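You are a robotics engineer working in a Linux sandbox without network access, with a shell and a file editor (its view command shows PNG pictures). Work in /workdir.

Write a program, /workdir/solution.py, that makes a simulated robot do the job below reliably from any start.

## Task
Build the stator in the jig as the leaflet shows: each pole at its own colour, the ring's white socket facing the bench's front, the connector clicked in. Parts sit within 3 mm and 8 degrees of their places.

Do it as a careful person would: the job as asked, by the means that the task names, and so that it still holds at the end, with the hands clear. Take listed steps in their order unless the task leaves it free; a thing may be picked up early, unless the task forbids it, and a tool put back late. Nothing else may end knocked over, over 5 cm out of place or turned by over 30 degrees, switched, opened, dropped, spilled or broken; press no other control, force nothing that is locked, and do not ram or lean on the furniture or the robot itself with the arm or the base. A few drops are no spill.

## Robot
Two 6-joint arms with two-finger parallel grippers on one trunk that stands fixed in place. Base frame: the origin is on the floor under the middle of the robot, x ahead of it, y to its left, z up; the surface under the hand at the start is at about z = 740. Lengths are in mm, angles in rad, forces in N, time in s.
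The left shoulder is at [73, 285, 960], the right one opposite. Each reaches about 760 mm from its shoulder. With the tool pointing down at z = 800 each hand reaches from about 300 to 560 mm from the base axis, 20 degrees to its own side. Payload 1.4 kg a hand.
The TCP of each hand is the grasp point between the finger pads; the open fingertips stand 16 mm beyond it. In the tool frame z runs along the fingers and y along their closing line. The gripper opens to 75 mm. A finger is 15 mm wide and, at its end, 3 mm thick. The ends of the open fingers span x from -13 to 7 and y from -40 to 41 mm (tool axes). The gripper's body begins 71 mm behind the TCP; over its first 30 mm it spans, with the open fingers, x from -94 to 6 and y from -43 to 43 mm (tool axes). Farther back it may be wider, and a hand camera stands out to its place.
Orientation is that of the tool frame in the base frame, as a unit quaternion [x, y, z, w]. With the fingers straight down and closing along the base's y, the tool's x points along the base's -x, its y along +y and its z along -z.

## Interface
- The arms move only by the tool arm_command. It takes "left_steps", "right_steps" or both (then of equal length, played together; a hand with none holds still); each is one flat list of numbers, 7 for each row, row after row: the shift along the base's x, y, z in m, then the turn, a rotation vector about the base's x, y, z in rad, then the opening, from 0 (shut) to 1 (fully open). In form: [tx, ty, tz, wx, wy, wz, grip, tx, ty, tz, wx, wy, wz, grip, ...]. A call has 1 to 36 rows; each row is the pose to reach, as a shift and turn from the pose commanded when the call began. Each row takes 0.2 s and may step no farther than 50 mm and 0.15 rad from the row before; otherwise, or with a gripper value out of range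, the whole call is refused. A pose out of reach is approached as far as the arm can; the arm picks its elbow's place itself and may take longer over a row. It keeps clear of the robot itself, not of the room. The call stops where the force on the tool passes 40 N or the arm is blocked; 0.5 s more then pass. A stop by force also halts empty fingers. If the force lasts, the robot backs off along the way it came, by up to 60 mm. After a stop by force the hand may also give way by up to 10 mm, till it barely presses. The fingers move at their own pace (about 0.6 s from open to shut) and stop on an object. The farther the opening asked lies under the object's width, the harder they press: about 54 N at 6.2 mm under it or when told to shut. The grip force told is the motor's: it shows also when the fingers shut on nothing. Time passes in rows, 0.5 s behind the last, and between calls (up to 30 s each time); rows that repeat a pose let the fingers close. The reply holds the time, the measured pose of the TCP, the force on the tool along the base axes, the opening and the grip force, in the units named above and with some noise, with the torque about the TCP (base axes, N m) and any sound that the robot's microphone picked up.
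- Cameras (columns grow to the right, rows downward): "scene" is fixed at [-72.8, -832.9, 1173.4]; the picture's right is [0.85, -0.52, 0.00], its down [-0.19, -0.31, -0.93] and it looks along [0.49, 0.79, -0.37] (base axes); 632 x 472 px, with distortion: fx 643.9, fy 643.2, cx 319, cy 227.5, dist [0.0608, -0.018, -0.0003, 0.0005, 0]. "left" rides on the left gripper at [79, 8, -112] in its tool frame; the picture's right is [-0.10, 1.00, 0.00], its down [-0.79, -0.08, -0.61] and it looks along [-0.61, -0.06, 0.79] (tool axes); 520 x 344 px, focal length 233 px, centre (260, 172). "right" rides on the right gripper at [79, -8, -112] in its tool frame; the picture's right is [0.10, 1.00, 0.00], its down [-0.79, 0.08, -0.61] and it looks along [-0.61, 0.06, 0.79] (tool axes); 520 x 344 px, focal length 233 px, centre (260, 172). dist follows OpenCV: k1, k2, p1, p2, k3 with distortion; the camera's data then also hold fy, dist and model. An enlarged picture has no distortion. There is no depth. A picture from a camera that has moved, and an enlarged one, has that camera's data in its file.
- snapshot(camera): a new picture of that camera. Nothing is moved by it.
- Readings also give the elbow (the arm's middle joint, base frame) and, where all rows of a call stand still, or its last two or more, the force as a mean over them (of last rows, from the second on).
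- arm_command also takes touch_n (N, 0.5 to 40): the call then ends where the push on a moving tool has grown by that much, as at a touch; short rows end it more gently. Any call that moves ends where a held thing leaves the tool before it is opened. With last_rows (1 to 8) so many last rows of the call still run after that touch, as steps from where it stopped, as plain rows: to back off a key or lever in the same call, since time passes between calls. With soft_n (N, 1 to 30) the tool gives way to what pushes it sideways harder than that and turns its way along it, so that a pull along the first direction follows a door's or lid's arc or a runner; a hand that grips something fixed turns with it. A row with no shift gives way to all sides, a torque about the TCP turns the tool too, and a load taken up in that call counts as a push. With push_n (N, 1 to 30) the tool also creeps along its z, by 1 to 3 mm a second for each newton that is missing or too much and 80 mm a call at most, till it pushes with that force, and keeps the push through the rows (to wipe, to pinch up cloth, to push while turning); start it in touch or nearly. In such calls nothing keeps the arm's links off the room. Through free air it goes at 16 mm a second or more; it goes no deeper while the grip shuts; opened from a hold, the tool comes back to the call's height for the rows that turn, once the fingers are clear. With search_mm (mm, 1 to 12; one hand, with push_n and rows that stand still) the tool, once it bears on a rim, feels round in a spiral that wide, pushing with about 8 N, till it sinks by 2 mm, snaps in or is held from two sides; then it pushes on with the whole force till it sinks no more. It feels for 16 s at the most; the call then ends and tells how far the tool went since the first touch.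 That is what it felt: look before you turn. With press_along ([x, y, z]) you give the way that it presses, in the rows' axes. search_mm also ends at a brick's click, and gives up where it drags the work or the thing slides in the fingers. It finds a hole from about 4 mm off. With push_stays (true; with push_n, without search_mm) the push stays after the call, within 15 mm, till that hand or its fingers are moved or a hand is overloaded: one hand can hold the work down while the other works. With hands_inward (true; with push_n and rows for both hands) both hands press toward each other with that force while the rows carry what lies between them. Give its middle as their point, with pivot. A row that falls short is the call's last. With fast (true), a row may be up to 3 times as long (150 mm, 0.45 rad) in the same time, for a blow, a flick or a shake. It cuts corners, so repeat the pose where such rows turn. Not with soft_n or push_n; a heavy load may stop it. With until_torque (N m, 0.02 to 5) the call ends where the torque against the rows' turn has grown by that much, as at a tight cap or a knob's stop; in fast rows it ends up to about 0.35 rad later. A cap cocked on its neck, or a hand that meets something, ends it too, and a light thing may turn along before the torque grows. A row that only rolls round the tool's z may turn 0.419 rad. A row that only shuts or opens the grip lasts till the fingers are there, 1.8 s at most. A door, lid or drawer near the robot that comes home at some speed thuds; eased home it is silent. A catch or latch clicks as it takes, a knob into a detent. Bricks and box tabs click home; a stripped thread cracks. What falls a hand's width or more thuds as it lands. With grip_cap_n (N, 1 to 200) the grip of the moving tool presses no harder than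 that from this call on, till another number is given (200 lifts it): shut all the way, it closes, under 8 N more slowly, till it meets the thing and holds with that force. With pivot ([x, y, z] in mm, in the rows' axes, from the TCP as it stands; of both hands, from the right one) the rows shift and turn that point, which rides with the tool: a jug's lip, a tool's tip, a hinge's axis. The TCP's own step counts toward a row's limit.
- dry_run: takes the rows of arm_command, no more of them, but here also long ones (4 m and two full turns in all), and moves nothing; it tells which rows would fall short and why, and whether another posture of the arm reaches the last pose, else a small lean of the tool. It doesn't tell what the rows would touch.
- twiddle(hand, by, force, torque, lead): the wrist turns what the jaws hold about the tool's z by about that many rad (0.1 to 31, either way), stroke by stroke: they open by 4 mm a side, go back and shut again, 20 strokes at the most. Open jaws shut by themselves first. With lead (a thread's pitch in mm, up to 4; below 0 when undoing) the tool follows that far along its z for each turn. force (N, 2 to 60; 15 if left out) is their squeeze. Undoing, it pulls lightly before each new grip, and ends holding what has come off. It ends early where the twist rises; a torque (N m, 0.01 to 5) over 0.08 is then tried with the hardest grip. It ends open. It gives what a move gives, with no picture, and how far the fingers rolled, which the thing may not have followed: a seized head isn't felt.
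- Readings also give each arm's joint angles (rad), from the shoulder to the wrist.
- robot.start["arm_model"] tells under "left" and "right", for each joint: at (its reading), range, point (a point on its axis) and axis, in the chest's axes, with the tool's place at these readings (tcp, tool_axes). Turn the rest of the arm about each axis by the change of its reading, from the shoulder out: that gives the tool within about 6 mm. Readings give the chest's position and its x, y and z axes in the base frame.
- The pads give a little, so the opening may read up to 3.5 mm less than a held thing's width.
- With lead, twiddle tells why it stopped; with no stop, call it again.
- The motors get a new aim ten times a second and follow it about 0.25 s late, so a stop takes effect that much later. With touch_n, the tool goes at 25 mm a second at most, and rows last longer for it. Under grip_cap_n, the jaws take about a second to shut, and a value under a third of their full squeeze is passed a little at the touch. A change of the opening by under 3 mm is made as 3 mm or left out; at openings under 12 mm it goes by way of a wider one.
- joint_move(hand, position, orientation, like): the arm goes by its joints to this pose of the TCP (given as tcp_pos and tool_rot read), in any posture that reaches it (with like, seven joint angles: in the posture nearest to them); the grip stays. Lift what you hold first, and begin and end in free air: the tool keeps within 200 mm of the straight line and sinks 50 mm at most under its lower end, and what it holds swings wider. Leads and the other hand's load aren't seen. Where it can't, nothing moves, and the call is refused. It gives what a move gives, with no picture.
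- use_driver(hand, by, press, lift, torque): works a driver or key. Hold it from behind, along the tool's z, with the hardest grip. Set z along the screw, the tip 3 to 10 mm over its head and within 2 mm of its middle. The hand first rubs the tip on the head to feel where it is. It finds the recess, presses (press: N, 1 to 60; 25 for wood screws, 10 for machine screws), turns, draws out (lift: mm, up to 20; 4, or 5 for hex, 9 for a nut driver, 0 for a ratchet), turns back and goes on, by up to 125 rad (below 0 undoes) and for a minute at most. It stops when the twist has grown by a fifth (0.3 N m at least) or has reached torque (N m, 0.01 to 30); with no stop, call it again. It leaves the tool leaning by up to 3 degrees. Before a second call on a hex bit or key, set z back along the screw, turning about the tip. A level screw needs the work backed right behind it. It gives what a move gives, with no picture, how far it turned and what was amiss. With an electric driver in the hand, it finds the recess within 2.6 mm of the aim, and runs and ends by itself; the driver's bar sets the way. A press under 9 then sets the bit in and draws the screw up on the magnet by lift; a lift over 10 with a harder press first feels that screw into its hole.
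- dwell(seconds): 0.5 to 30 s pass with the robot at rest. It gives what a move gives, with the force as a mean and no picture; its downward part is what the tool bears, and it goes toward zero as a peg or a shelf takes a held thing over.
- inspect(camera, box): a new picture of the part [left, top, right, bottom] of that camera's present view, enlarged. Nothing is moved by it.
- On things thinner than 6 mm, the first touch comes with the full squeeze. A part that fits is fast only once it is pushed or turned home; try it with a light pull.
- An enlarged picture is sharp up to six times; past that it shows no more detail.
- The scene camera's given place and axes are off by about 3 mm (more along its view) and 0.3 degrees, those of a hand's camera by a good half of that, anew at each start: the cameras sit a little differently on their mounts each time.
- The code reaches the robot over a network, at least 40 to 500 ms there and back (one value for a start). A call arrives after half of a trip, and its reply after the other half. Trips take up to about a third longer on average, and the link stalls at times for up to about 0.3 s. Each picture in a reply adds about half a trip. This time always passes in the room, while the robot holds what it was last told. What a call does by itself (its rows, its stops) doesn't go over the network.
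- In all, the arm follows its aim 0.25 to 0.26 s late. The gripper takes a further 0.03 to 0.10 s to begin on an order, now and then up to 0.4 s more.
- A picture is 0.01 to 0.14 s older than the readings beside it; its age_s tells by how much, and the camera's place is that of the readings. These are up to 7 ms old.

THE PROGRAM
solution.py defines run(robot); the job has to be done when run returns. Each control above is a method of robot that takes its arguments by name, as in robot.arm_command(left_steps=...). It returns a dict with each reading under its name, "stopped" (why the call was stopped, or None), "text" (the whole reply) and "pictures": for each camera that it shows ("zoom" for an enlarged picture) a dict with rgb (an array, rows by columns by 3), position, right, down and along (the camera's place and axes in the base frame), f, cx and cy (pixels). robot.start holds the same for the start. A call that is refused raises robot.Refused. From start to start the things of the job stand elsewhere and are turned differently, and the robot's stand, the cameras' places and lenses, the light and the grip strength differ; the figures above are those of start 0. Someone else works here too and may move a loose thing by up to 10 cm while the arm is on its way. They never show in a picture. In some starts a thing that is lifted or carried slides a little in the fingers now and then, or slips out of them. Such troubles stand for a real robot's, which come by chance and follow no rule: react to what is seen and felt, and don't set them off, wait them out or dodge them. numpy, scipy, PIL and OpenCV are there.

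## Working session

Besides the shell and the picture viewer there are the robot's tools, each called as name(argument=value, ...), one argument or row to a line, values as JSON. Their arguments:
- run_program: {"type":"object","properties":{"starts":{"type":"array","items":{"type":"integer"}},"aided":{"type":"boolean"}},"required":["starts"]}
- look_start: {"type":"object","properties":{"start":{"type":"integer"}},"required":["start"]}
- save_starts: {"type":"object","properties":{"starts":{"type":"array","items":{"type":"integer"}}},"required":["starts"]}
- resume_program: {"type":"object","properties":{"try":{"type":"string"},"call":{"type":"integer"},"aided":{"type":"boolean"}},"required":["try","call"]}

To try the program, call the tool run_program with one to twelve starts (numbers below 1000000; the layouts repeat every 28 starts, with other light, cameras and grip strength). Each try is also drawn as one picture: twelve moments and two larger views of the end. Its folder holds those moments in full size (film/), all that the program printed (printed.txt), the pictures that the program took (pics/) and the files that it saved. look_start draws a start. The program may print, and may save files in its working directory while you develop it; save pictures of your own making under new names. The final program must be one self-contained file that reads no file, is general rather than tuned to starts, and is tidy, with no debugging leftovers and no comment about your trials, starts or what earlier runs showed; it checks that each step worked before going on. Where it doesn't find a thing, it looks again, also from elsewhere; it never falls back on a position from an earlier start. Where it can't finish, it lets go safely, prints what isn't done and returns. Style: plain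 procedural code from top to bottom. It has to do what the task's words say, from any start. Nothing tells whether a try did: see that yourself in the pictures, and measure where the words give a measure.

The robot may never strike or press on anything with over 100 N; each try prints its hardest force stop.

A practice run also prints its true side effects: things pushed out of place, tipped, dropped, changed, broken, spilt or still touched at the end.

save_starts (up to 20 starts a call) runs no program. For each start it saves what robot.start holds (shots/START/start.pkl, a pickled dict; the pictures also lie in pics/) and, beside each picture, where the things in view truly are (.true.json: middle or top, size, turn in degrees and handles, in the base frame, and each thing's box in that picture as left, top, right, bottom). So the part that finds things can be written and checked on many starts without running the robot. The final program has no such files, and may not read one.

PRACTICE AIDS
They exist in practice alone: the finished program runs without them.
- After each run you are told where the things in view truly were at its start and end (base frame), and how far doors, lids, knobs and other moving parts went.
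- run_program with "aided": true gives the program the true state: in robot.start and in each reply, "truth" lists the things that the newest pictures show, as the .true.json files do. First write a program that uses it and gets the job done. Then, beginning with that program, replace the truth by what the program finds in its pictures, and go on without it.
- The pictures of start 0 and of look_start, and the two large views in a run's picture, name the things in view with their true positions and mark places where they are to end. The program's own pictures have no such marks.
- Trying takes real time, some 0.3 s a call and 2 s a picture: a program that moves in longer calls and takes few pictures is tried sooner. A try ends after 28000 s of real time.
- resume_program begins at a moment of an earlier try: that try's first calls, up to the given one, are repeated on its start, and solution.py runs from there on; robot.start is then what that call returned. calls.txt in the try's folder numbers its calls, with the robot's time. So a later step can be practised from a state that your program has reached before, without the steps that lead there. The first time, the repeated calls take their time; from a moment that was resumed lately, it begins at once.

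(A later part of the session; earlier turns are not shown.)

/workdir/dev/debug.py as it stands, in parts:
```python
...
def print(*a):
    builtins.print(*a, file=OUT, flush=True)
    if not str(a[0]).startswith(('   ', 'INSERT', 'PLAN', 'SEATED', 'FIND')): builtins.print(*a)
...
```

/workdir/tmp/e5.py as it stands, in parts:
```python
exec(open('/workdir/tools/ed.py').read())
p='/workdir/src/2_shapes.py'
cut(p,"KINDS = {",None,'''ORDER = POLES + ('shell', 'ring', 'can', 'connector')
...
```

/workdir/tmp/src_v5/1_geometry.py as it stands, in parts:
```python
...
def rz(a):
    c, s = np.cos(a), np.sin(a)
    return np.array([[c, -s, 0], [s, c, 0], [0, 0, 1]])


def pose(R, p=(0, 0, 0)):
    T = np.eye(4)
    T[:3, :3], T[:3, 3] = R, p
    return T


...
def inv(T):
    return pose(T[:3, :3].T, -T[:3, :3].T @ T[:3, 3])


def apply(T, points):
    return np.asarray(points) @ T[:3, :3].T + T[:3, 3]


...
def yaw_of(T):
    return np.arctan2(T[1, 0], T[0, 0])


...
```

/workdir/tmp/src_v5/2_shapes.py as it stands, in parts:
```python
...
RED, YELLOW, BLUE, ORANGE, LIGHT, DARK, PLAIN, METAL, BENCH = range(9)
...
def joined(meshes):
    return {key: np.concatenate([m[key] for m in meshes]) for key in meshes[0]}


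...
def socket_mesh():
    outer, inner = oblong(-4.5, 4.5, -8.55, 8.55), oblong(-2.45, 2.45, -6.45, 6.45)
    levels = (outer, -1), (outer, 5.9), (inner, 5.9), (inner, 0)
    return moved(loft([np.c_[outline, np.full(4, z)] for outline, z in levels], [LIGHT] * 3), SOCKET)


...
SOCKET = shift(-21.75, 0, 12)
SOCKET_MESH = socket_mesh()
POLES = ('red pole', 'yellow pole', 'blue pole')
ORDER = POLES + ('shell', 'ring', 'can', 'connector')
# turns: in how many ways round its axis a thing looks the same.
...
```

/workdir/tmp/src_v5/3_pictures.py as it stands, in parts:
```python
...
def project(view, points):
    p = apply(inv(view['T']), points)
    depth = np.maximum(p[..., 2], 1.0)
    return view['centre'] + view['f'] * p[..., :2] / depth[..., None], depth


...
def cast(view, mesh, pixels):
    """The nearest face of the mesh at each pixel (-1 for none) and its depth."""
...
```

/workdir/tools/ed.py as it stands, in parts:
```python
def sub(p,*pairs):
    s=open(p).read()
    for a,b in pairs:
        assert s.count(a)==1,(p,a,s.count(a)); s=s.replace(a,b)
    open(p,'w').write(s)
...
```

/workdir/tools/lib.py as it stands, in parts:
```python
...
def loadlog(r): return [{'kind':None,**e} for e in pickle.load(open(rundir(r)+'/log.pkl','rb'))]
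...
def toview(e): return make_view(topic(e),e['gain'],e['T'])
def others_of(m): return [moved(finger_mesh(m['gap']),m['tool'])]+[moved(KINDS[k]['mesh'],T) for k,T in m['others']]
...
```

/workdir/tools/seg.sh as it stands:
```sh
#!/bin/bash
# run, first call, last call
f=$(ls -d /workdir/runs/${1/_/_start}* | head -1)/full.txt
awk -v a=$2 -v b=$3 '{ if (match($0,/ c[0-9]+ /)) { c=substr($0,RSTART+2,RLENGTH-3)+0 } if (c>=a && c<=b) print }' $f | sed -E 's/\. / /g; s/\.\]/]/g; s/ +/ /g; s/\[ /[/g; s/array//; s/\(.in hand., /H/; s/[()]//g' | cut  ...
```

```bash
cd /workdir && cat tools/see.py; python3 tools/see.py 026_5 3 1.0 345 347 354 356 366 368; cat src/3_pictures.py
```

```text
exec(open('/workdir/tools/lib.py').read())
L=loadlog(sys.argv[1]); cols=int(sys.argv[2]); s=float(sys.argv[3])
P={e['n']:e for e in L if e['kind']=='pic'}; M={e['n']:e for e in L if e['kind']=='measure'}
ns=[]
for a in sys.argv[4:]:
    if a=='whole': ns+=[n for n in P if P[n]['f']<240]
    elif '-' in a: x,y=map(int,a.split('-')); ns+=range(x,y+1)
    else: ns.append(a)
ims=[]
for n in ns:
    raw=str(n).endswith('r'); n=int(str(n).rstrip('r'))
    v=toview(P[n])
    if n in M and not raw: m=M[n]; ims.append(draw(v,KINDS[m['what']]['mesh'],m['T'],others_of(m),s,f"{n} {m['what']} {m['q']:.2f}"))
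    else:
        im=cv2.resize(np.clip(topic(P[n])['rgb']*P[n]['gain'],0,255).astype(np.uint8),None,fx=s,fy=s,interpolation=cv2.INTER_CUBIC); cv2.putText(im,str(n),(4,14),0,0.5,(255,255,0),1,16); ims.append(im)
pgrid(ims,cols,'/workdir/tmp/a.png')
# ---------------------------------------------------------------- pictures

def ramp(x, a, b):
    return np.clip((x - a) / (b - a), 0, 1)


def make_view(picture, gain, T):
    """A colour-balanced picture, a map of each paint in it, and its camera."""
    rgb = cv2.GaussianBlur(picture['rgb'].astype(np.float32) * np.float32(gain), (0, 0), 0.7)
    hue, _, value = cv2.split(cv2.cvtColor(rgb, cv2.COLOR_RGB2HSV))
    hue = np.where(hue > 300, hue - 360, hue)
    r, g, b = cv2.split(rgb)
    tint = (value - np.minimum(np.minimum(r, g), b)) / (value + 8)
    vivid = ramp(tint, 0.3, 0.48)
    green = ramp((g - r) / (g + 8), 0.06, 0.16) * ramp((g - b) / (g + 8), -0.1, 0.02)
    maps = [vivid * ramp(hue, 15, 9) * ramp(hue, -30, -15),
            vivid * ramp(hue, 27, 34) * ramp(hue, 75, 58),
            vivid * ramp(hue, 190, 208) * ramp(hue, 260, 240),
            vivid * ramp(hue, 6, 12) * ramp(hue, 35, 28),
            (1 - vivid) * (1 - green) * ramp(r, 85, 170),
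            (1 - vivid) * np.maximum((1 - green) * ramp(g, 150, 95), ramp(g, 80, 45)),
            np.zeros_like(r),
            np.zeros_like(r),
            (1 - vivid) * green * ramp(g, 45, 80)]
    return {'rgb': rgb, 'maps': np.array(maps, np.float32), 'T': T, 'f': picture['f'],
            'centre': np.array([picture['cx'], picture['cy']]) - 0.5, 'size': np.array(rgb.shape[1::-1])}


def project(view, points):
    p = apply(inv(view['T']), points)
    depth = np.maximum(p[..., 2], 1.0)
    return view['centre'] + view['f'] * p[..., :2] / depth[..., None], depth


def on_level(view, pixels, z):
    """Where the rays through these pixels meet the height z."""
    xy = (np.asarray(pixels, float) - view['centre']) / view['f']
    ray = np.concatenate([xy, np.ones_like(xy[..., :1])], -1) @ view['T'][:3, :3].T
    return view['T'][:3, 3] + ray * (z - view['T'][2, 3]) / np.minimum(ray[..., 2:], -1e-3)


def silhouette(view, faces, border):
    """A mask of the pixels that these faces cover, widened by the border."""
    mask = np.zeros(view['maps'][0].shape, np.float32)
    for face in project(view, faces)[0]:
        cv2.fillConvexPoly(mask, face.astype(np.int32), 1)
    return cv2.dilate(mask, np.ones((2 * border + 1,) * 2))


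def cast(view, mesh, pixels):
    """The nearest face of the mesh at each pixel (-1 for none) and its depth."""
    uv, depth = project(view, mesh['faces'])
    u, v = uv[:, 1] - uv[:, 0], uv[:, 2] - uv[:, 0]
    keep = np.flatnonzero((u[:, 0] * v[:, 1] - u[:, 1] * v[:, 0] < -1e-2) & (depth.min(1) > 5)
                          & (uv.max(1) >= pixels.min(0)).all(1) & (uv.min(1) <= pixels.max(0)).all(1))
    face, near = np.full(len(pixels), -1), np.zeros(len(pixels))
    if len(keep):
        low, high = uv[keep].min(1), uv[keep].max(1)
        x, y = pixels[:, :1], pixels[:, 1:]
        i, k = np.nonzero((x >= low[:, 0]) & (x <= high[:, 0]) & (y >= low[:, 1]) & (y <= high[:, 1]))
        solve = np.linalg.inv(np.concatenate([uv[keep], np.ones((len(keep), 3, 1))], 2))
        share = np.einsum('ni,nij->nj', np.c_[pixels[i], np.ones(len(i))], solve[k])
        inside = (share > -1e-6).all(1)
        i, k = i[inside], keep[k[inside]]
        nearness = (share[inside] / depth[k]).sum(1)
        order = np.argsort(nearness)
        face[i[order]], near[i[order]] = k[order], nearness[order]
    return face, 1 / np.maximum(near, 1e-6)


def outline(view, mesh, T, others=(), count=400):
    """Points on the edges of the mesh at pose T that the view should show, with the paint on either side, and
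    the length of those edges as seen."""
    edges = mesh['edges']
    facing = np.einsum('nij,nj->ni', edges[:, 2:], apply(inv(T), view['T'][:3, 3]) - edges[:, 0]) > 0
    sharp = np.einsum('ni,ni->n', edges[:, 2], edges[:, 3]) < 0.85
    index = np.flatnonzero((facing[:, 0] != facing[:, 1]) | (facing[:, 0] & (sharp | mesh['seams'])))
    ends = project(view, apply(T, edges[index, :2]))[0]
    span = ends[:, 1] - ends[:, 0]
    length = np.linalg.norm(span, axis=1) * ((ends.max(1) > 0) & (ends.min(1) < view['size'])).all(1) + 1e-9
    total = np.cumsum(length)
    at = np.arange(0.5, total[-1], max(total[-1] / (3 * count), 2.0))
    k = np.searchsorted(total, at)
    part = 1 - (total[k] - at) / length[k]
    points = edges[index[k], 0] + part[:, None] * (edges[index[k], 1] - edges[index[k], 0])
    across = span[k, ::-1] * [1, -1] / length[k, None]
    uv, depth = project(view, apply(T, points))
    if not len(k):
        return {'points': points, 'across': across, 'paints': np.zeros((0, 2), int), 'length': 0.0}
    scene = joined([moved(mesh, T), *others])
    face, hit = (a.reshape(4, -1) for a in
                 cast(view, scene, np.concatenate([uv + s * across for s in (-2.6, -0.4, 0.4, 2.6)])))
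    own = (face >= 0) & (face < len(mesh['faces']))
    paint = np.where(face >= 0, scene['paints'][face], BENCH)
    normal = scene['normals'][face]
    bend = np.einsum('kni,kni->kn', normal[:-1], normal[1:])
    slack = (0.4 + 2 * depth / view['f']) * np.where(own & (own[1] != own[2]), 10, 1)
    seen = ((own & (np.abs(hit - depth) < slack))[1:3].any(0) & (hit > depth - 4 * slack)[1:3].all(0)
            & (own | (hit > depth - slack)).all(0) & ((uv > 3) & (uv < view['size'] - 4)).all(1))
    steady = (paint[0] == paint[1]) & (paint[2] == paint[3])
    crease = (bend[1] < 0.85) & (bend[0] > 0.9) & (bend[2] > 0.9) & (paint[1] != DARK) & (paint[1] != PLAIN)
    ray = T[:3, 3] - view['T'][:3, 3]
    sheen = (np.abs(normal @ ray) < 0.35 * np.linalg.norm(ray)) & (paint < LIGHT)
    paints = np.where((own & ~sheen) | (paint == BENCH), paint, PLAIN)[1:3].T
    paints[(paint[1] == paint[2]) & (paint[1] != METAL)] = PLAIN
    shown = seen & steady & ((paint[1] != paint[2]) | crease)
    keep = np.flatnonzero(shown)[np.linspace(0, shown.sum() - 1, min(shown.sum(), count)).astype(int)]
    return {'points': points[keep], 'across': across[keep], 'paints': paints[keep],
            'length': (shown * depth).mean() * total[-1] / view['f']}


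def trace(view, line, T, reach):
    """Looks across each outline point for its edge in the picture; gives the pixels and how clear each is."""
    uv = project(view, apply(T, line['points']))[0]
    steps = np.arange(-reach - 4, reach + 5)
    x, y = (np.float32(uv[:, i, None] + line['across'][:, i, None] * steps) for i in (0, 1))
    rows = np.arange(len(uv))
    colour = cv2.remap(view['rgb'], x, y, cv2.INTER_LINEAR, borderMode=cv2.BORDER_REPLICATE)
    slope = np.linalg.norm(np.gradient(colour, axis=1), axis=2)
    maps = np.array([cv2.remap(m, x, y, cv2.INTER_LINEAR, borderMode=cv2.BORDER_REPLICATE) for m in view['maps']])
    maps[BENCH] *= 0.4
    side = maps[line['paints'][:, 0], rows] - maps[line['paints'][:, 1], rows]
    change = (side[:, 1:-7] + side[:, 2:-6] - side[:, 6:-2] - side[:, 7:-1]) / 2
    agree = np.where((line['paints'] >= PLAIN).all(1)[:, None], 0.6, ramp(change, 0.05, 0.6))
    before, here, after = slope[:, 3:-5], slope[:, 4:-4], slope[:, 5:-3]
    clear = agree * ramp(here, 2, 4) * here / (here + 8) * ((here >= before) & (here > after))
    best = np.argmax(clear * (1 - 0.4 * (steps[4:-4] / reach) ** 2), 1)
    a, b, c = before[rows, best], here[rows, best], after[rows, best]
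    way = steps[4:-4][best] + np.clip(0.5 * (a - c) / np.minimum(a - 2 * b + c, -1e-6), -0.5, 0.5)
    return uv + way[:, None] * line['across'], clear[rows, best]


def fit(views, mesh, T, doubt, others=(), reaches=(8, 4, 2), prior=None, count=400):
    """Draws the mesh's edges onto those in the views. doubt is the spread (mm, rad) of the prior pose.
    Gives the pose and the share of its outline that the pictures bear out."""
    prior = T if prior is None else prior
    stiff = np.diag(1 / np.array(doubt, float) ** 2)
    for reach in reaches:
        lines = [(v, outline(v, mesh, T, others, count)) for v in views]
        traces = [(v, line, *trace(v, line, T, reach)) for v, line in lines if len(line['points']) > 10]
        if not traces:
            return T, 0.0
        for spread in (reach, reach / 2, reach / 4, reach / 4):
            H, g, good = stiff.copy(), stiff @ offset(prior, T), []
            for view, line, pixels, clear in traces:
                points = apply(T, line['points'])
                uv, depth = project(view, points)
                n = line['across']
                miss = np.einsum('ni,ni->n', pixels - uv, n)
                pull = np.c_[view['f'] * n, -np.einsum('ni,ni->n', uv - view['centre'], n)] / depth[:, None]
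                pull = pull @ view['T'][:3, :3].T
                J = np.c_[pull, np.cross(points - T[:3, 3], pull)]
                weight = clear / (1 + (miss / spread) ** 2) ** 2 * 0.5
                H += J.T @ (J * weight[:, None])
                g += J.T @ (miss * weight)
                good.append((clear > 0.15) & (np.abs(miss) < 1.2))
            T = nudged(T, np.linalg.solve(H, g))
    return T, float(np.concatenate(good).mean())


def coarse_maps(view, grain, pad):
    """The paint maps, and maps of the edges that run each of four ways, shrunk by the grain and padded."""
    if (grain, pad) not in view:
        dy, dx = np.gradient(view['rgb'], axis=(0, 1))
        slopes = np.array([np.linalg.norm(dx * np.cos(a) + dy * np.sin(a), axis=2) for a in np.arange(4) * np.pi / 4])
        slopes = np.maximum(slopes - slopes[[2, 3, 0, 1]] - 1, 0)
        edges = [cv2.dilate(np.float32(slope / (slope + 4)), np.ones((3, 3))) for slope in slopes]
        small = [cv2.resize(m, None, fx=1 / grain, fy=1 / grain, interpolation=cv2.INTER_AREA)
                 for m in (*view['maps'][:BENCH], 0.4 * view['maps'][BENCH], *edges)]
        view[grain, pad] = np.split(np.pad(small, ((0, 0), (pad, pad), (pad, pad)), 'edge'), [BENCH + 1])
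    return view[grain, pad]


def slide(view, mesh, T, radius, others=(), level=True):
    """Shifts the mesh by up to radius (mm) to where its outline best matches the view; gives the pose and a score."""
    line = outline(view, mesh, T, others, 150)
    usable = (line['paints'] < PLAIN).any(1) | (line['paints'] == METAL).any(1)
    if usable.sum() < 10:
        return T, 0.0
    points, across, paints = apply(T, line['points'][usable]), line['across'][usable], line['paints'][usable]
    uv, depth = project(view, points)
    grain = int(np.clip(view['f'] / depth.mean() * 0.6, 1, 4))
    r = int(radius * view['f'] / depth.mean() / grain) + 1
    maps, edges = coarse_maps(view, grain, r + 4)
    score = np.zeros((2 * r + 1, 2 * r + 1), np.float32)
    for at, way, (a, b) in zip((uv + 0.5) / grain + 3.5, across, paints):
        for sign in (0,) if METAL in (a, b) else (1, -1):
            x, y = np.rint(at - sign * 1.3 * way).astype(int)
            window = np.s_[y:y + 2 * r + 1, x:x + 2 * r + 1]
            if sign:
                score += sign * (maps[a][window] - maps[b][window])
            else:
                score += edges[round(np.arctan2(way[1], way[0]) * 4 / np.pi) % 4][window]
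    y, x = np.unravel_index(np.argmax(score), score.shape)
    centre = points.mean(0)
    at, depth = project(view, centre)
    way = np.array([x - r, y - r]) * grain
    if level and view['T'][2, 3] - centre[2] > 0.3 * depth:
        step = on_level(view, at + way, centre[2]) - centre
    else:
        step = view['T'][:3, :2] @ way * depth / view['f']
    return pose(T[:3, :3], T[:3, 3] + step), (score[y, x] / len(uv) - 0.1) * line['length'] * usable.mean()


def wriggle(view, mesh, T, others):
    """Turns the mesh and changes its distance step by step, as far as that makes its outline match the view better."""
    centre, best = shift(*mesh['faces'].mean((0, 1))), slide(view, mesh, T, 3, others, False)
    for size in (0.25, 0.25, 0.12, 0.12, 0.06):
        T = best[0] @ centre
        steps = np.vstack([np.eye(6)[3:], np.r_[(T - view['T'])[:3, 3] / 6, 0, 0, 0]]) * size
        tries = [slide(view, mesh, nudged(T, step) @ inv(centre), 3, others, False) for step in (*steps, *-steps)]
        best = max([best] + tries, key=lambda slid: slid[1])
    return best[0]


def support(view, mesh, others, T, quality):
    """How much the view speaks for a fitted pose; one with little outline in sight fits too easily."""
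    return (quality - 0.3) * outline(view, mesh, T, others, 150)['length']


def best_fit(view, mesh, guesses, search, doubt, others, level=True, favour=1.0):
    """The best pose of the mesh within search mm of any of the guesses, and how well it fits. What comes of the
    first guess counts favour times as much."""
    slid = sorted(((*slide(view, mesh, guess, search, others, level), guess) for guess in guesses), key=lambda s: -s[1])
    starts = [(T, guess) for rank, (T, score, guess) in enumerate(slid)
              if score > 0 and (rank < 3 or (guess is guesses[0] and favour > 1))]
    if not any(np.abs(T - guesses[0]).max() < 0.3 for T, guess in starts if guess is guesses[0]):
        starts.append((guesses[0], guesses[0]))
    fits = [fit([view], mesh, T, doubt, others, (7, 5, 3, 2) if search > 6 else (4, 2), guess) for T, guess in starts]
    return fits[np.argmax([support(view, mesh, others, *found) * (favour if guess is guesses[0] else 1)
                           for found, (_, guess) in zip(fits, starts)])]


def find_socket(view, T, others):
    """The ring's pose, turned round its axis to where the edges of its socket show best."""
    line = outline(view, SOCKET_MESH, T, others, 300)
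    if len(line['points']) < 10:
        return T
    line['paints'][:] = METAL
    turns = np.linspace(-0.2, 0.2, 81)
    poses = [T @ pose(rz(turn)) for turn in turns]
    before, after = (project(view, apply(X, line['points']))[0] for X in poses[40:42])
    telling = np.abs(((after - before) * line['across']).sum(1))
    scores = np.convolve([trace(view, line, X, 1)[1] @ telling + 1e-3 for X in poses], [1, 2, 1], 'same')
    return poses[np.argmax(scores * (1 - 0.15 * ramp(np.abs(turns), 0, 0.06)))]


def askew_fit(view, mesh, place, others, steepest):
    """The best pose of the mesh near the place, tilted by up to this angle, and how well it fits."""
    half = shift(z=mesh['faces'][..., 2].max() / 2)
    turns = [R for R in Rot.random(800, random_state=0).as_matrix() if R[2, 2] > np.cos(steepest)]
    slid = sorted((slide(view, mesh, pose(R, place) @ inv(half), 16, others, False) for R in turns), key=lambda s: -s[1])
    starts = [wriggle(view, mesh, T, others) for T, _ in slid[:12]]
    starts += [T @ half @ pose(rx(np.pi)) @ inv(half) for T in starts if -T[2, 2] > np.cos(steepest)]
    fits = [fit([view], mesh, T, [5, 5, 5, 0.15, 0.15, 0.15], others, (9, 7, 5, 4, 3, 2, 2)) for T in starts]
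    return max(fits, key=lambda found: support(view, mesh, others, *found))
```

View /workdir/tmp/a.png

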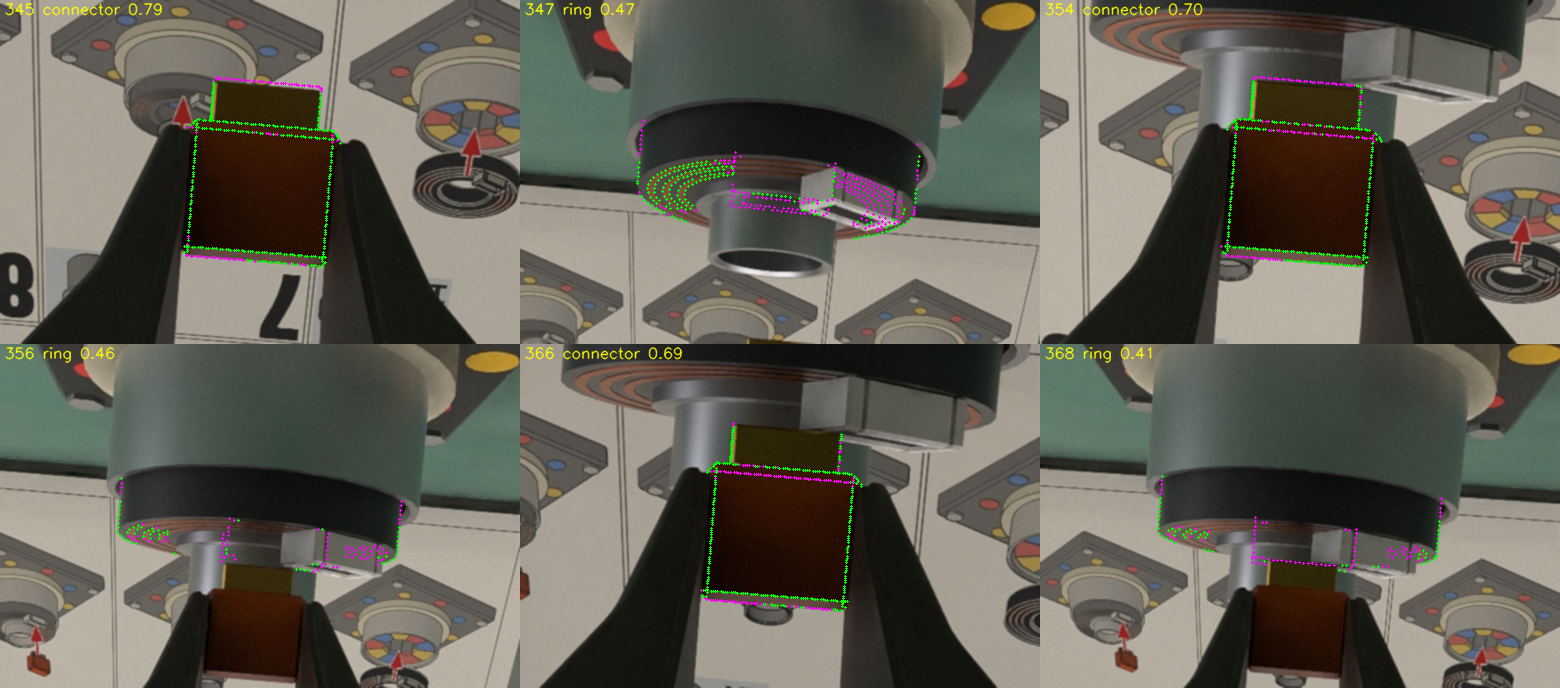

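```bash
cd /workdir && tools/seg.sh 026_5 500 564 130 | grep -v ' jig q' | grep -v ' tap'; grep -n "identify ring" runs/026_start5/full.txt
```

```text
SEATED c500 shell True released at [-0.71 0.66 -0.54 0.06 0.2 0.29] now [-0.71 0.67 -1.11 -0.02 0.01 0.3 ]
PLAN c500 ring [280.72 -318.65 744.6 ] up [0 0.01 1 ] right seat [442.25 -96.07 780 ] effort 0.46 z [-0.09 -0.01 -1 ] [-0.04 0.08 
 move c501 t=639.7 right rows 17 to [279.01 -318.82 791.64] err [-0 3 1 -3 -0 1] [-0.27 0.07 -0.87] gap 68.4
 #301 ring q=0.79 [-3.46 -4.46 -0.59 -0.48 0.22 1.62] 
 move c503 t=643.1 right rows 5 to [274.85 -323.11 769.87] err [1 7 1 -3 2 3] [-1.12 0.15 -1.65] gap 68.4
 #302 ring q=0.77 [-0.03 0.08 0.19 -0.21 0.18 -0.52] 
 move c505 t=645.3 right rows 4 to [276.63 -322.43 758.72] err [1 3 -2 -1 -1 4] [0.62 0.66 -0.51] gap 68.4
 #303 ring q=0.73 [0.25 0.4 0.06 -0.13 -0 -0.16] 
 move c508 t=649.7 right rows 4 to [277.6 -322.45 770.24] err [0 2 -2 -2 0 0] [0.97 -0.01 -0.48] gap 53.9
 #304 ring q=0.76 [-0.04 -0.04 0.06 -0.05 0.1 0.03] H[-2.77, -0.06, 20.23]
 move c510 t=656.1 right rows 25 to [440.48 -95.69 815.81] err [1 4 -0 3 2 -1] [-1.24 -0.53 -1.57] gap 53.9
 #305 ring q=0.82 [0.01 -0.01 -0.06 0.04 0.03 -0.48] H[-2.78, -0.06, 20.28]
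 at #306 [-0.64 -2.27 15.13 0.05 0.34 -0.49] 
 #307 ring q=0.80 [-0.04 0.07 0.13 0.1 -0.06 0.02] H[-2.69, -0.06, 20.17]
 at #308 [-2.98 2.67 16.1 0.32 0.27 0.23] 
 #309 ring q=0.83 [0.05 -0.07 -0.12 -0.09 0 0.18] H[-2.79, -0.05, 20.28]
 at #310 [2.37 -1.11 17.51 0.1 -0.35 -0.09] 
 move c519 t=663.8 right rows 4 to [442.45 -94.48 806.4 ] err [1 5 -4 2 1 -0] [-0.26 0.28 -1.24] gap 53.9
 #311 ring q=0.84 [0 -0 0 -0.04 0 0.19] H[-2.79, -0.05, 20.28]
 at #312 [0.91 0.71 5.69 0.04 -0.22 0.31] 
 dip c522 4.7 [0 14 0 0 0 0]
 #313 ring q=0.78 [-0.04 0.09 0.12 0.27 -0.02 -0.32] H[-2.68, -0.04, 20.16]
 at #314 [-1.53 -0.04 0.06 0.02 0.45 0.02] 
INSERT c524 True
 move c526 t=670.4 right rows 5 to [438.28 -96.15 822.78] err [-1 4 1 3 -2 0] [-1.11 -0.55 -1.62] gap 62.0
 #316 ring q=0.79 [1.5 0.53 -0.55 0.28 -0.07 -0.02] 
SEATED c528 ring True released at [-1.53 -0.04 0.06 0.02 0.45 0.02] now [-0.03 0.49 -0.49 0.3 0.38 -0 ]
PLAN c528 can [359.35 -83.6 759.06] up [0 -0.01 1 ] right seat [442.25 -96.07 766 ] effort 0.53 z [0.09 -0 -1 ] [0.08 -0.04 -1 ] q
 move c529 t=677.7 right rows 20 to [356.54 -82.12 817.27] err [4 4 -2 -2 3 3] [-0.31 1.39 -1.19] gap 38.9
 #317 can q=0.74 [-1.47 -0.65 -0.48 0.68 0.14 -0.06] 
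 move c531 t=680.5 right rows 5 to [355.78 -83.6 798.56] err [2 5 -7 4 3 3] [0.33 0.85 -0.49] gap 38.9
 #318 can q=0.72 [0.86 -0.64 -0.34 0.07 -0.13 -0.02] 
 move c533 t=682.6 right rows 4 to [356.47 -84.01 785.07] err [3 3 -3 -1 3 6] [0.26 1.13 -0.63] gap 38.9
 #319 can q=0.64 [0.77 -0.04 -0.03 -0.04 -0.06 -0.26] 
 move c536 t=686.8 right rows 4 to [356.37 -84.01 795.93] err [0 6 -5 4 -0 0] [-0.02 -0.01 -1.07] gap 24.2
 #320 can q=0.59 [0.08 -0.42 0.03 -0.75 -0.07 -0.18] H[0.99, -0.42, 45.87]
 #321 can q=0.68 [-0.06 -0.42 0.29 -0.74 -0.12 0.58] H[1.1 , -0.42, 45.6 ]
 move c539 t=691.7 right rows 15 to [438.62 -95.1 855 ] err [2 1 2 1 4 -1] [-1.04 -0.37 -0.94] gap 24.2
 #322 can q=0.61 [0.08 0.02 -0.28 0.19 0.09 -0.06] H[1.07, -0.37, 45.88]
 #323 can q=0.70 [0.11 0.02 -0.31 0.22 0.08 -0.34] H[1.05, -0.36, 45.91]
 at #324 [-2.6 0.01 43.04 -0.26 0.17 -0.05] 
 move c543 t=695.4 right rows 4 to [440.79 -93.56 839.96] err [1 8 -9 5 1 5] [0.6 0.69 -1.04] gap 24.2
 #325 can q=0.65 [-0.02 -0.04 0.03 -0.1 -0 -0.1 ] H[1.04, -0.4 , 45.88]
 at #326 [1.32 2.02 28.67 0.18 -0.26 -0.4 ] 
 #327 can q=0.65 [0.01 0.05 -0 0.09 -0.01 -0.02] H[1.06, -0.35, 45.88]
 at #328 [0.68 0.94 28.71 0.21 -0.08 1.6 ] 
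 dip c549 5.7 [2 14 0 0 0 0]
 #329 can q=0.62 [-0.25 0.16 0.17 0.17 0.21 -0.05] H[1.34, -0.33, 45.69]
 at #330 [-0.97 -0.99 23.02 -0.39 0.65 1.57] 
 move c552 t=703.1 right rows 4 to [440.41 -94.74 828.93] err [-1 1 -7 6 -0 3] [0.84 -0.1 1.3 ] gap 24.2
 #331 can q=0.64 [-0.14 0.03 0.1 -0.01 0.12 0.01] H[1.47, -0.37, 45.58]
 at #332 [0.23 -0.31 16.73 -0.12 0.14 -0.13] 
 move c555 t=705.8 right rows 4 to [439.69 -95.15 819.99] err [-1 3 -1 -1 -1 -1] [0.06 -0.47 -1.24] gap 24.2
 #333 can q=0.65 [-0.01 -0.03 -0.01 -0.02 0.03 0.04] H[1.47, -0.4 , 45.59]
 at #334 [0.26 -0.14 8.86 -0.06 0.11 -0.11] 
 move c558 t=708.5 right rows 4 to [440.14 -94.72 813.74] err [-1 -0 -1 0 -1 3] [0.53 -0.06 0.36] gap 24.2
 #335 can q=0.73 [0.06 0.02 0.19 -0.06 -0.24 -0.05] H[1.41, -0.35, 45.4 ]
 at #336 [0.36 0.05 2.16 0.15 -0.22 -0.16] 
INSERT c560 True
 move c562 t=712.9 right rows 6 to [439.04 -96.32 835.35] err [-2 5 -4 7 -0 -2] [-0.57 -1.31 -1.28] gap 32.1
 #338 can q=0.70 [0.23 -0.11 -0.11 0.02 0.04 -0.11] 
SEATED c564 can True released at [0.36 0.05 2.16 0.15 -0.22 -0.16] now [0.25 0.02 -0.11 -0 0.04 -0.11]
PLAN c564 connector [405.66 -298.55 742.53] up [1 -0.01 -0.01] right seat [420.56 -95.65 794.06] effort 5.35 z [-0.15 0.55 -0.82] 
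38:    #39 identify ring [ 282. -302.  752.] True [0.84]
```

```bash
cd /workdir && python3 tools/see.py 026_5 3 1.0 39 301 305 316 324r 337r
```

```text
(no output)
```

View /workdir/tmp/a.png

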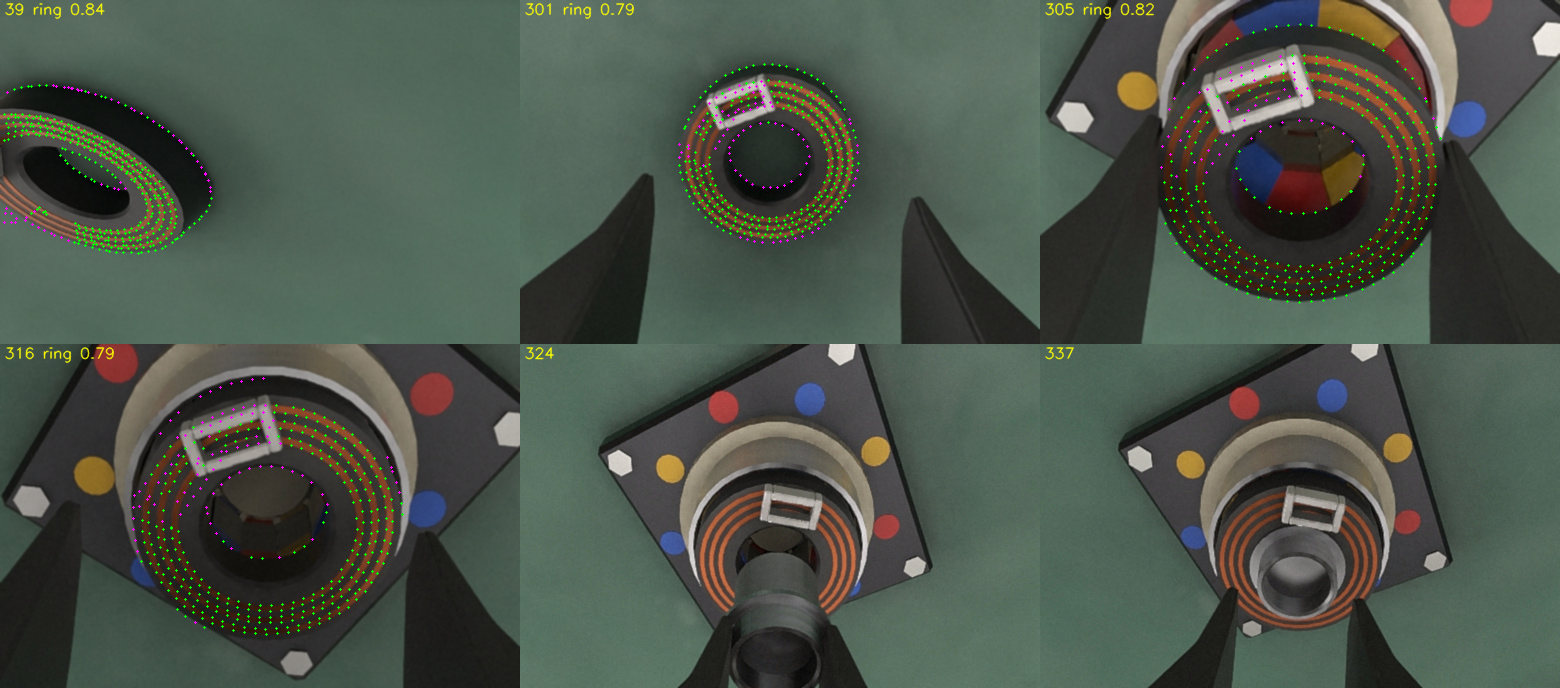

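```bash
cd /workdir && cat tools/lib.py && python3 - <<'E'
exec(open('tools/ed.py').read())
sub('src/2_shapes.py',("""SOCKET_MESH = socket_mesh()
""","""SOCKET_MESH = socket_mesh()
SOCKET_WALLS = apply(SOCKET, list(itertools.product((-3.5, 3.5), range(-8, 9, 2), (0.5, 5.5))))
"""))
sub('src/3_pictures.py',("""def find_socket(view, T, others):
    \"\"\"The ring's pose, turned round its axis to where the edges of its socket show best.\"\"\"
""","""def spot_socket(view, T, others):
    \"\"\"The ring's pose, turned to where a view from above shows its white socket, if that is plainly elsewhere.\"\"\"
    poses = [T @ pose(rz(turn)) for turn in np.radians(range(0, 360, 3))]
    uv, depth = project(view, np.array([apply(X, SOCKET_WALLS) for X in poses]))
    hidden = cast(view, joined(others), uv.reshape(-1, 2))[1].reshape(depth.shape) < depth - 1
    white = (cv2.remap(view['maps'][LIGHT], np.float32(uv), None, cv2.INTER_LINEAR) * ~hidden).mean(1)
    steep = (view['T'] - T)[2, 3] > 0.6 * np.linalg.norm((view['T'] - T)[:3, 3])
    return poses[np.argmax(white)] if steep and white.max() > white[0] + hidden[0].mean() + 0.08 else T


def find_socket(view, T, others):
    \"\"\"The ring's pose, turned round its axis to where the edges of its socket show best.\"\"\"
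    T = spot_socket(view, T, others)
"""))
E
cat > /tmp/t.py <<'E'
exec(open('/workdir/tools/lib.py').read())
rng=np.random.default_rng(0)
for run in sys.argv[1:]:
    L=loadlog(run); P={e['n']:e for e in L if e['kind']=='pic'}
    out=[]
    ms=[e for e in L if e['kind']=='measure' and e['what']=='ring' and e['q']>0.35]
    for m in ms[:40]:
        v=toview(P[m['n']]); o=others_of(m); T=m['T']
        steep=(v['T']-T)[2,3]/np.linalg.norm((v['T']-T)[:3,3])
        r=[]
        for d in (0,12,-12,20,-20,90):
            X=find_socket(v,T@pose(rz(np.radians(d))),o); r.append(int(round(np.degrees(yaw_of(inv(T)@X)))))
        out.append(f"#{m['n']}({steep:.2f})"+('ok' if max(map(abs,r))<=2 else str(r).replace(' ','')))
    print(run,' '.join(out))
E
python3 /tmp/t.py 026_5 026_29 026_8 026_9
```

```text
import os; os.environ["OPENBLAS_NUM_THREADS"]="1"
import sys, glob, pickle, time; sys.path[:0]=['/workdir/tools']
from plot import panel, grid as pgrid
for _f in sorted(glob.glob('/workdir/src/*.py')): exec(compile(open(_f).read(),_f,'exec'))
np.set_printoptions(precision=2,suppress=True,linewidth=190)
_d=open('/workdir/dev/debug.py').read(); exec(_d[_d.index('def deg'):_d.index('_measure, _play')])
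def rundir(r): return sorted(glob.glob(f'/workdir/runs/{r}*' if '_' not in r else f'/workdir/runs/{r.replace("_","_start") if "start" not in r else r}'))[0]
def loadlog(r): return [{'kind':None,**e} for e in pickle.load(open(rundir(r)+'/log.pkl','rb'))]
def topic(e): return dict(rgb=cv2.imdecode(e['jpg'],1)[...,::-1],f=e['f'],cx=e['cx'],cy=e['cy'])
def toview(e): return make_view(topic(e),e['gain'],e['T'])
def others_of(m): return [moved(finger_mesh(m['gap']),m['tool'])]+[moved(KINDS[k]['mesh'],T) for k,T in m['others']]
import zlib
def states(r): return [e for e in loadlog(r) if e['kind']=='state']
def tocell(e):
    c=pickle.loads(zlib.decompress(e['cell'])); c['bare']=c['bare'].astype(float); c['ground']=c['ground'].astype(float); return c
def plan_img(cell,s=2):
    g=cell['ground']-BENCH_Z
    im=np.dstack([np.clip(g*4,0,255),cell['bare']*160,np.clip(g*1,0,255)]).astype(np.uint8)
    im=cv2.resize(im,None,fx=s,fy=s,interpolation=cv2.INTER_NEAREST)
    for t in cell['things']:
        m=middle(t); c=(int((m[1]+640)/2*s),int((m[0]-100)/2*s)); cv2.circle(im,c,int(KINDS[t['kind']]['radius']/2*s),(255,255,255),1)
    im=np.ascontiguousarray(im[::-1,::-1])
    for t in cell['things']:
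        m=middle(t); c=(im.shape[1]-int((m[1]+640)/2*s),im.shape[0]-int((m[0]-100)/2*s))
        if not t.get('fitted'): cv2.putText(im,t['kind'][:3],(c[0]+6,c[1]),0,0.35,(255,255,0),1,16)
    return im
026_5 #39(0.54)[2,12,-12,26,-18,96] #301(0.93)[-36,-36,-36,-36,-36,-36] #302(0.91)[-35,-35,-35,-35,-36,-35] #303(0.90)[-35,-35,-35,-35,-35,-35] #304(0.90)[-35,-35,-35,-35,-36,-35] #305(0.89)[-35,-35,-35,-35,-35,-35] #307(0.89)[-35,-35,-35,-35,-35,-35] #309(0.89)[-36,-36,-36,-35,-36,-36] #311(0.89)[-36,-36,-36,-36,-36,-36] #313(0.89)[-35,-35,-35,-35,-36,-35] #316(0.92)[-36,-36,-36,-35,-36,-36] #347(0.34)[0,12,-4,12,-31,91] #350(0.34)[0,12,-4,12,-30,92] #353(0.25)[0,12,-4,12,-24,94] #356(0.22)[0,21,-19,17,-31,101] #359(0.22)[0,5,-21,15,-31,95] #362(0.23)[0,5,-21,21,-31,79] #365(0.23)[0,5,-21,15,-31,97] #368(0.21)[0,5,-21,15,-31,95] #371(0.20)[1,5,-21,15,-31,86] #374(0.22)[0,5,-21,15,-31,96] #377(0.20)[0,5,-21,15,-31,97] #380(0.20)[0,4,-21,15,-31,79] #383(0.23)[0,5,-21,15,-31,79] #386(0.22)[0,5,-21,15,-31,98] #389(0.20)[0,5,-21,15,-31,98] #392(0.20)[0,5,-21,15,-31,86] #395(0.22)[0,5,-21,15,-31,96] #398(0.23)[0,6,-21,15,-31,79] #401(0.21)[0,5,-21,15,-31,79] #404(0.20)[0,4,-21,15,-31,88] #407(0.21)[0,5,-21,22,-31,79] #413(0.19)[0,5,-21,15,-31,79] #416(0.23)[0,5,-21,15,-31,79] #419(0.22)[0,5,-21,15,-31,79] #422(0.22)[0,5,-21,15,-31,79] #425(0.21)[0,5,-21,15,-31,79] #428(0.20)[0,4,-21,15,-31,89] #431(0.22)[0,4,-1,20,-22,79] #434(0.22)[0,5,-21,21,-31,100]
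026_29 #24(0.62)ok #57(0.89)ok #289(0.90)ok #290(0.86)ok #291(0.84)ok #292(0.84)ok #293(0.84)[0,4,0,9,0,0] #295(0.85)[0,4,-1,9,0,0] #297(0.84)ok #299(0.85)[0,1,-1,9,-20,0] #301(0.85)[0,1,-1,9,0,0] #303(0.85)[0,1,-1,9,-9,0] #306(0.88)ok #343(0.32)[0,1,-1,31,-31,82] #346(0.32)[0,1,-1,31,-31,79] #349(0.25)[0,5,-1,31,-9,90] #352(0.22)[0,1,-1,31,-9,94] #355(0.22)[0,4,-5,31,-31,92] #358(0.19)[0,1,-5,31,-31,97] #368(0.79)[0,1,-1,31,-31,88] #371(0.96)[0,1,-3,31,-31,0]
026_8 #28(0.78)ok #349(0.90)ok #350(0.87)ok #351(0.85)ok #352(0.85)ok #353(0.85)ok #354(0.85)ok #355(0.85)ok #356(0.85)ok #358(0.84)ok #360(0.84)ok #362(0.84)ok #364(0.85)ok #367(0.88)ok #416(0.80)ok #419(0.78)ok #422(0.77)[0,1,-1,31,-31,93] #425(0.77)[0,1,-1,31,-31,0] #428(0.76)[0,1,-1,31,-31,79] #431(0.75)[0,1,-1,31,-31,93] #442(0.75)[0,1,-1,31,-31,90] #445(0.94)[0,1,-6,21,-30,89]
026_9 #23(0.62)ok #306(0.91)[27,27,27,27,27,27] #307(0.92)[36,36,36,36,36,36] #308(0.83)ok #309(0.85)ok #322(0.95)ok #325(0.82)ok #326(0.78)ok #327(0.75)ok #328(0.75)ok #329(0.75)ok #330(0.76)ok #332(0.76)ok #334(0.76)ok #336(0.76)ok #338(0.77)ok #341(0.82)ok #371(0.76)ok #374(0.75)ok #377(0.74)[0,5,-1,30,-31,0] #380(0.74)[0,1,-1,31,-31,0] #383(0.71)[0,1,-1,30,-31,0] #387(0.72)ok #390(0.72)[0,5,-1,31,-31,0] #393(0.72)[0,6,-1,31,-31,0] #396(0.72)[0,6,-1,31,-9,0] #399(0.71)[0,1,-1,31,-31,92] #409(0.75)[0,1,-1,31,-31,89] #412(0.91)[0,1,-4,31,-31,90]
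```

```bash
cd /workdir && python3 tools/see.py 026_29 3 1.0 299 303 371; cp tmp/a.png tmp/b.png; python3 tools/see.py 026_9 3 1.0 23 306 307; python3 -c "
import cv2,numpy as np
cv2.imwrite('tmp/a.png',np.vstack([cv2.imread('tmp/b.png'),cv2.imread('tmp/a.png')]))"; grep -n -B3 -A8 '#306 ring' runs/026_start9/full.txt | cut -c1-170
```

```text
598-SEATED c529 shell True released at [-1.19  1.04 -0.85  0.05  0.25  0.13] now [-1.07  1.08 -1.51 -0.03 -0.05 -0.11]
599-PLAN c529 ring [ 376.77 -341.15  744.83] up [0. 0. 1.] right seat [503.21 -76.26 780.  ] effort 0.69 z [ 0.  0. -1.] [ 0.  0. -1.] q [ 0.56  0.91  1.21  0.95  0.01 -1
600-   move c530 t=808.8 right rows 17 to [ 376.31 -344.05  792.06] err [ 1.  1. -0. -2.  8.  2.] [ 0.41 -1.09  0.06] gap 68.3
601:    #306 ring q=0.76 [  0.53  -6.44   3.14  -0.29  -0.09 -25.76] 
602-   move c532 t=812.5 right rows 5 to [ 375.39 -344.34  809.67] err [ 0.  6.  3. -6.  2.  0.] [-0.93 -0.29 -2.39] gap 68.3
603-    #307 ring q=0.79 [-0.93 -0.71  0.19 -0.11  0.15 -8.98] 
604-PLAN c533 ring [ 376.4  -348.26  748.15] up [ 0.01 -0.    1.  ] right seat [503.21 -76.26 780.  ] effort 0.73 z [ 0.12 -0.12 -0.98] [ 0.12  0.12 -0.98] q [ 0.48  0.9 
605-   move c534 t=820.1 right rows 27 to [ 374.01 -346.79  793.02] err [-2. -0. -1.  3.  1.  2.] [-0.28 -0.68  0.22] gap 68.3
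606-    #308 ring q=0.83 [ 0.33 -0.91 -0.93 -0.59  0.36 35.45] 
607-   move c536 t=823.7 right rows 5 to [ 373.13 -346.56  810.58] err [ 1.  5.  5. -7.  2.  2.] [-0.87  0.23 -2.43] gap 68.3
608-    #309 ring q=0.87 [ 0.57 -0.39  1.12  0.04  0.12 -0.09] 
609-FIND c537 survey
```

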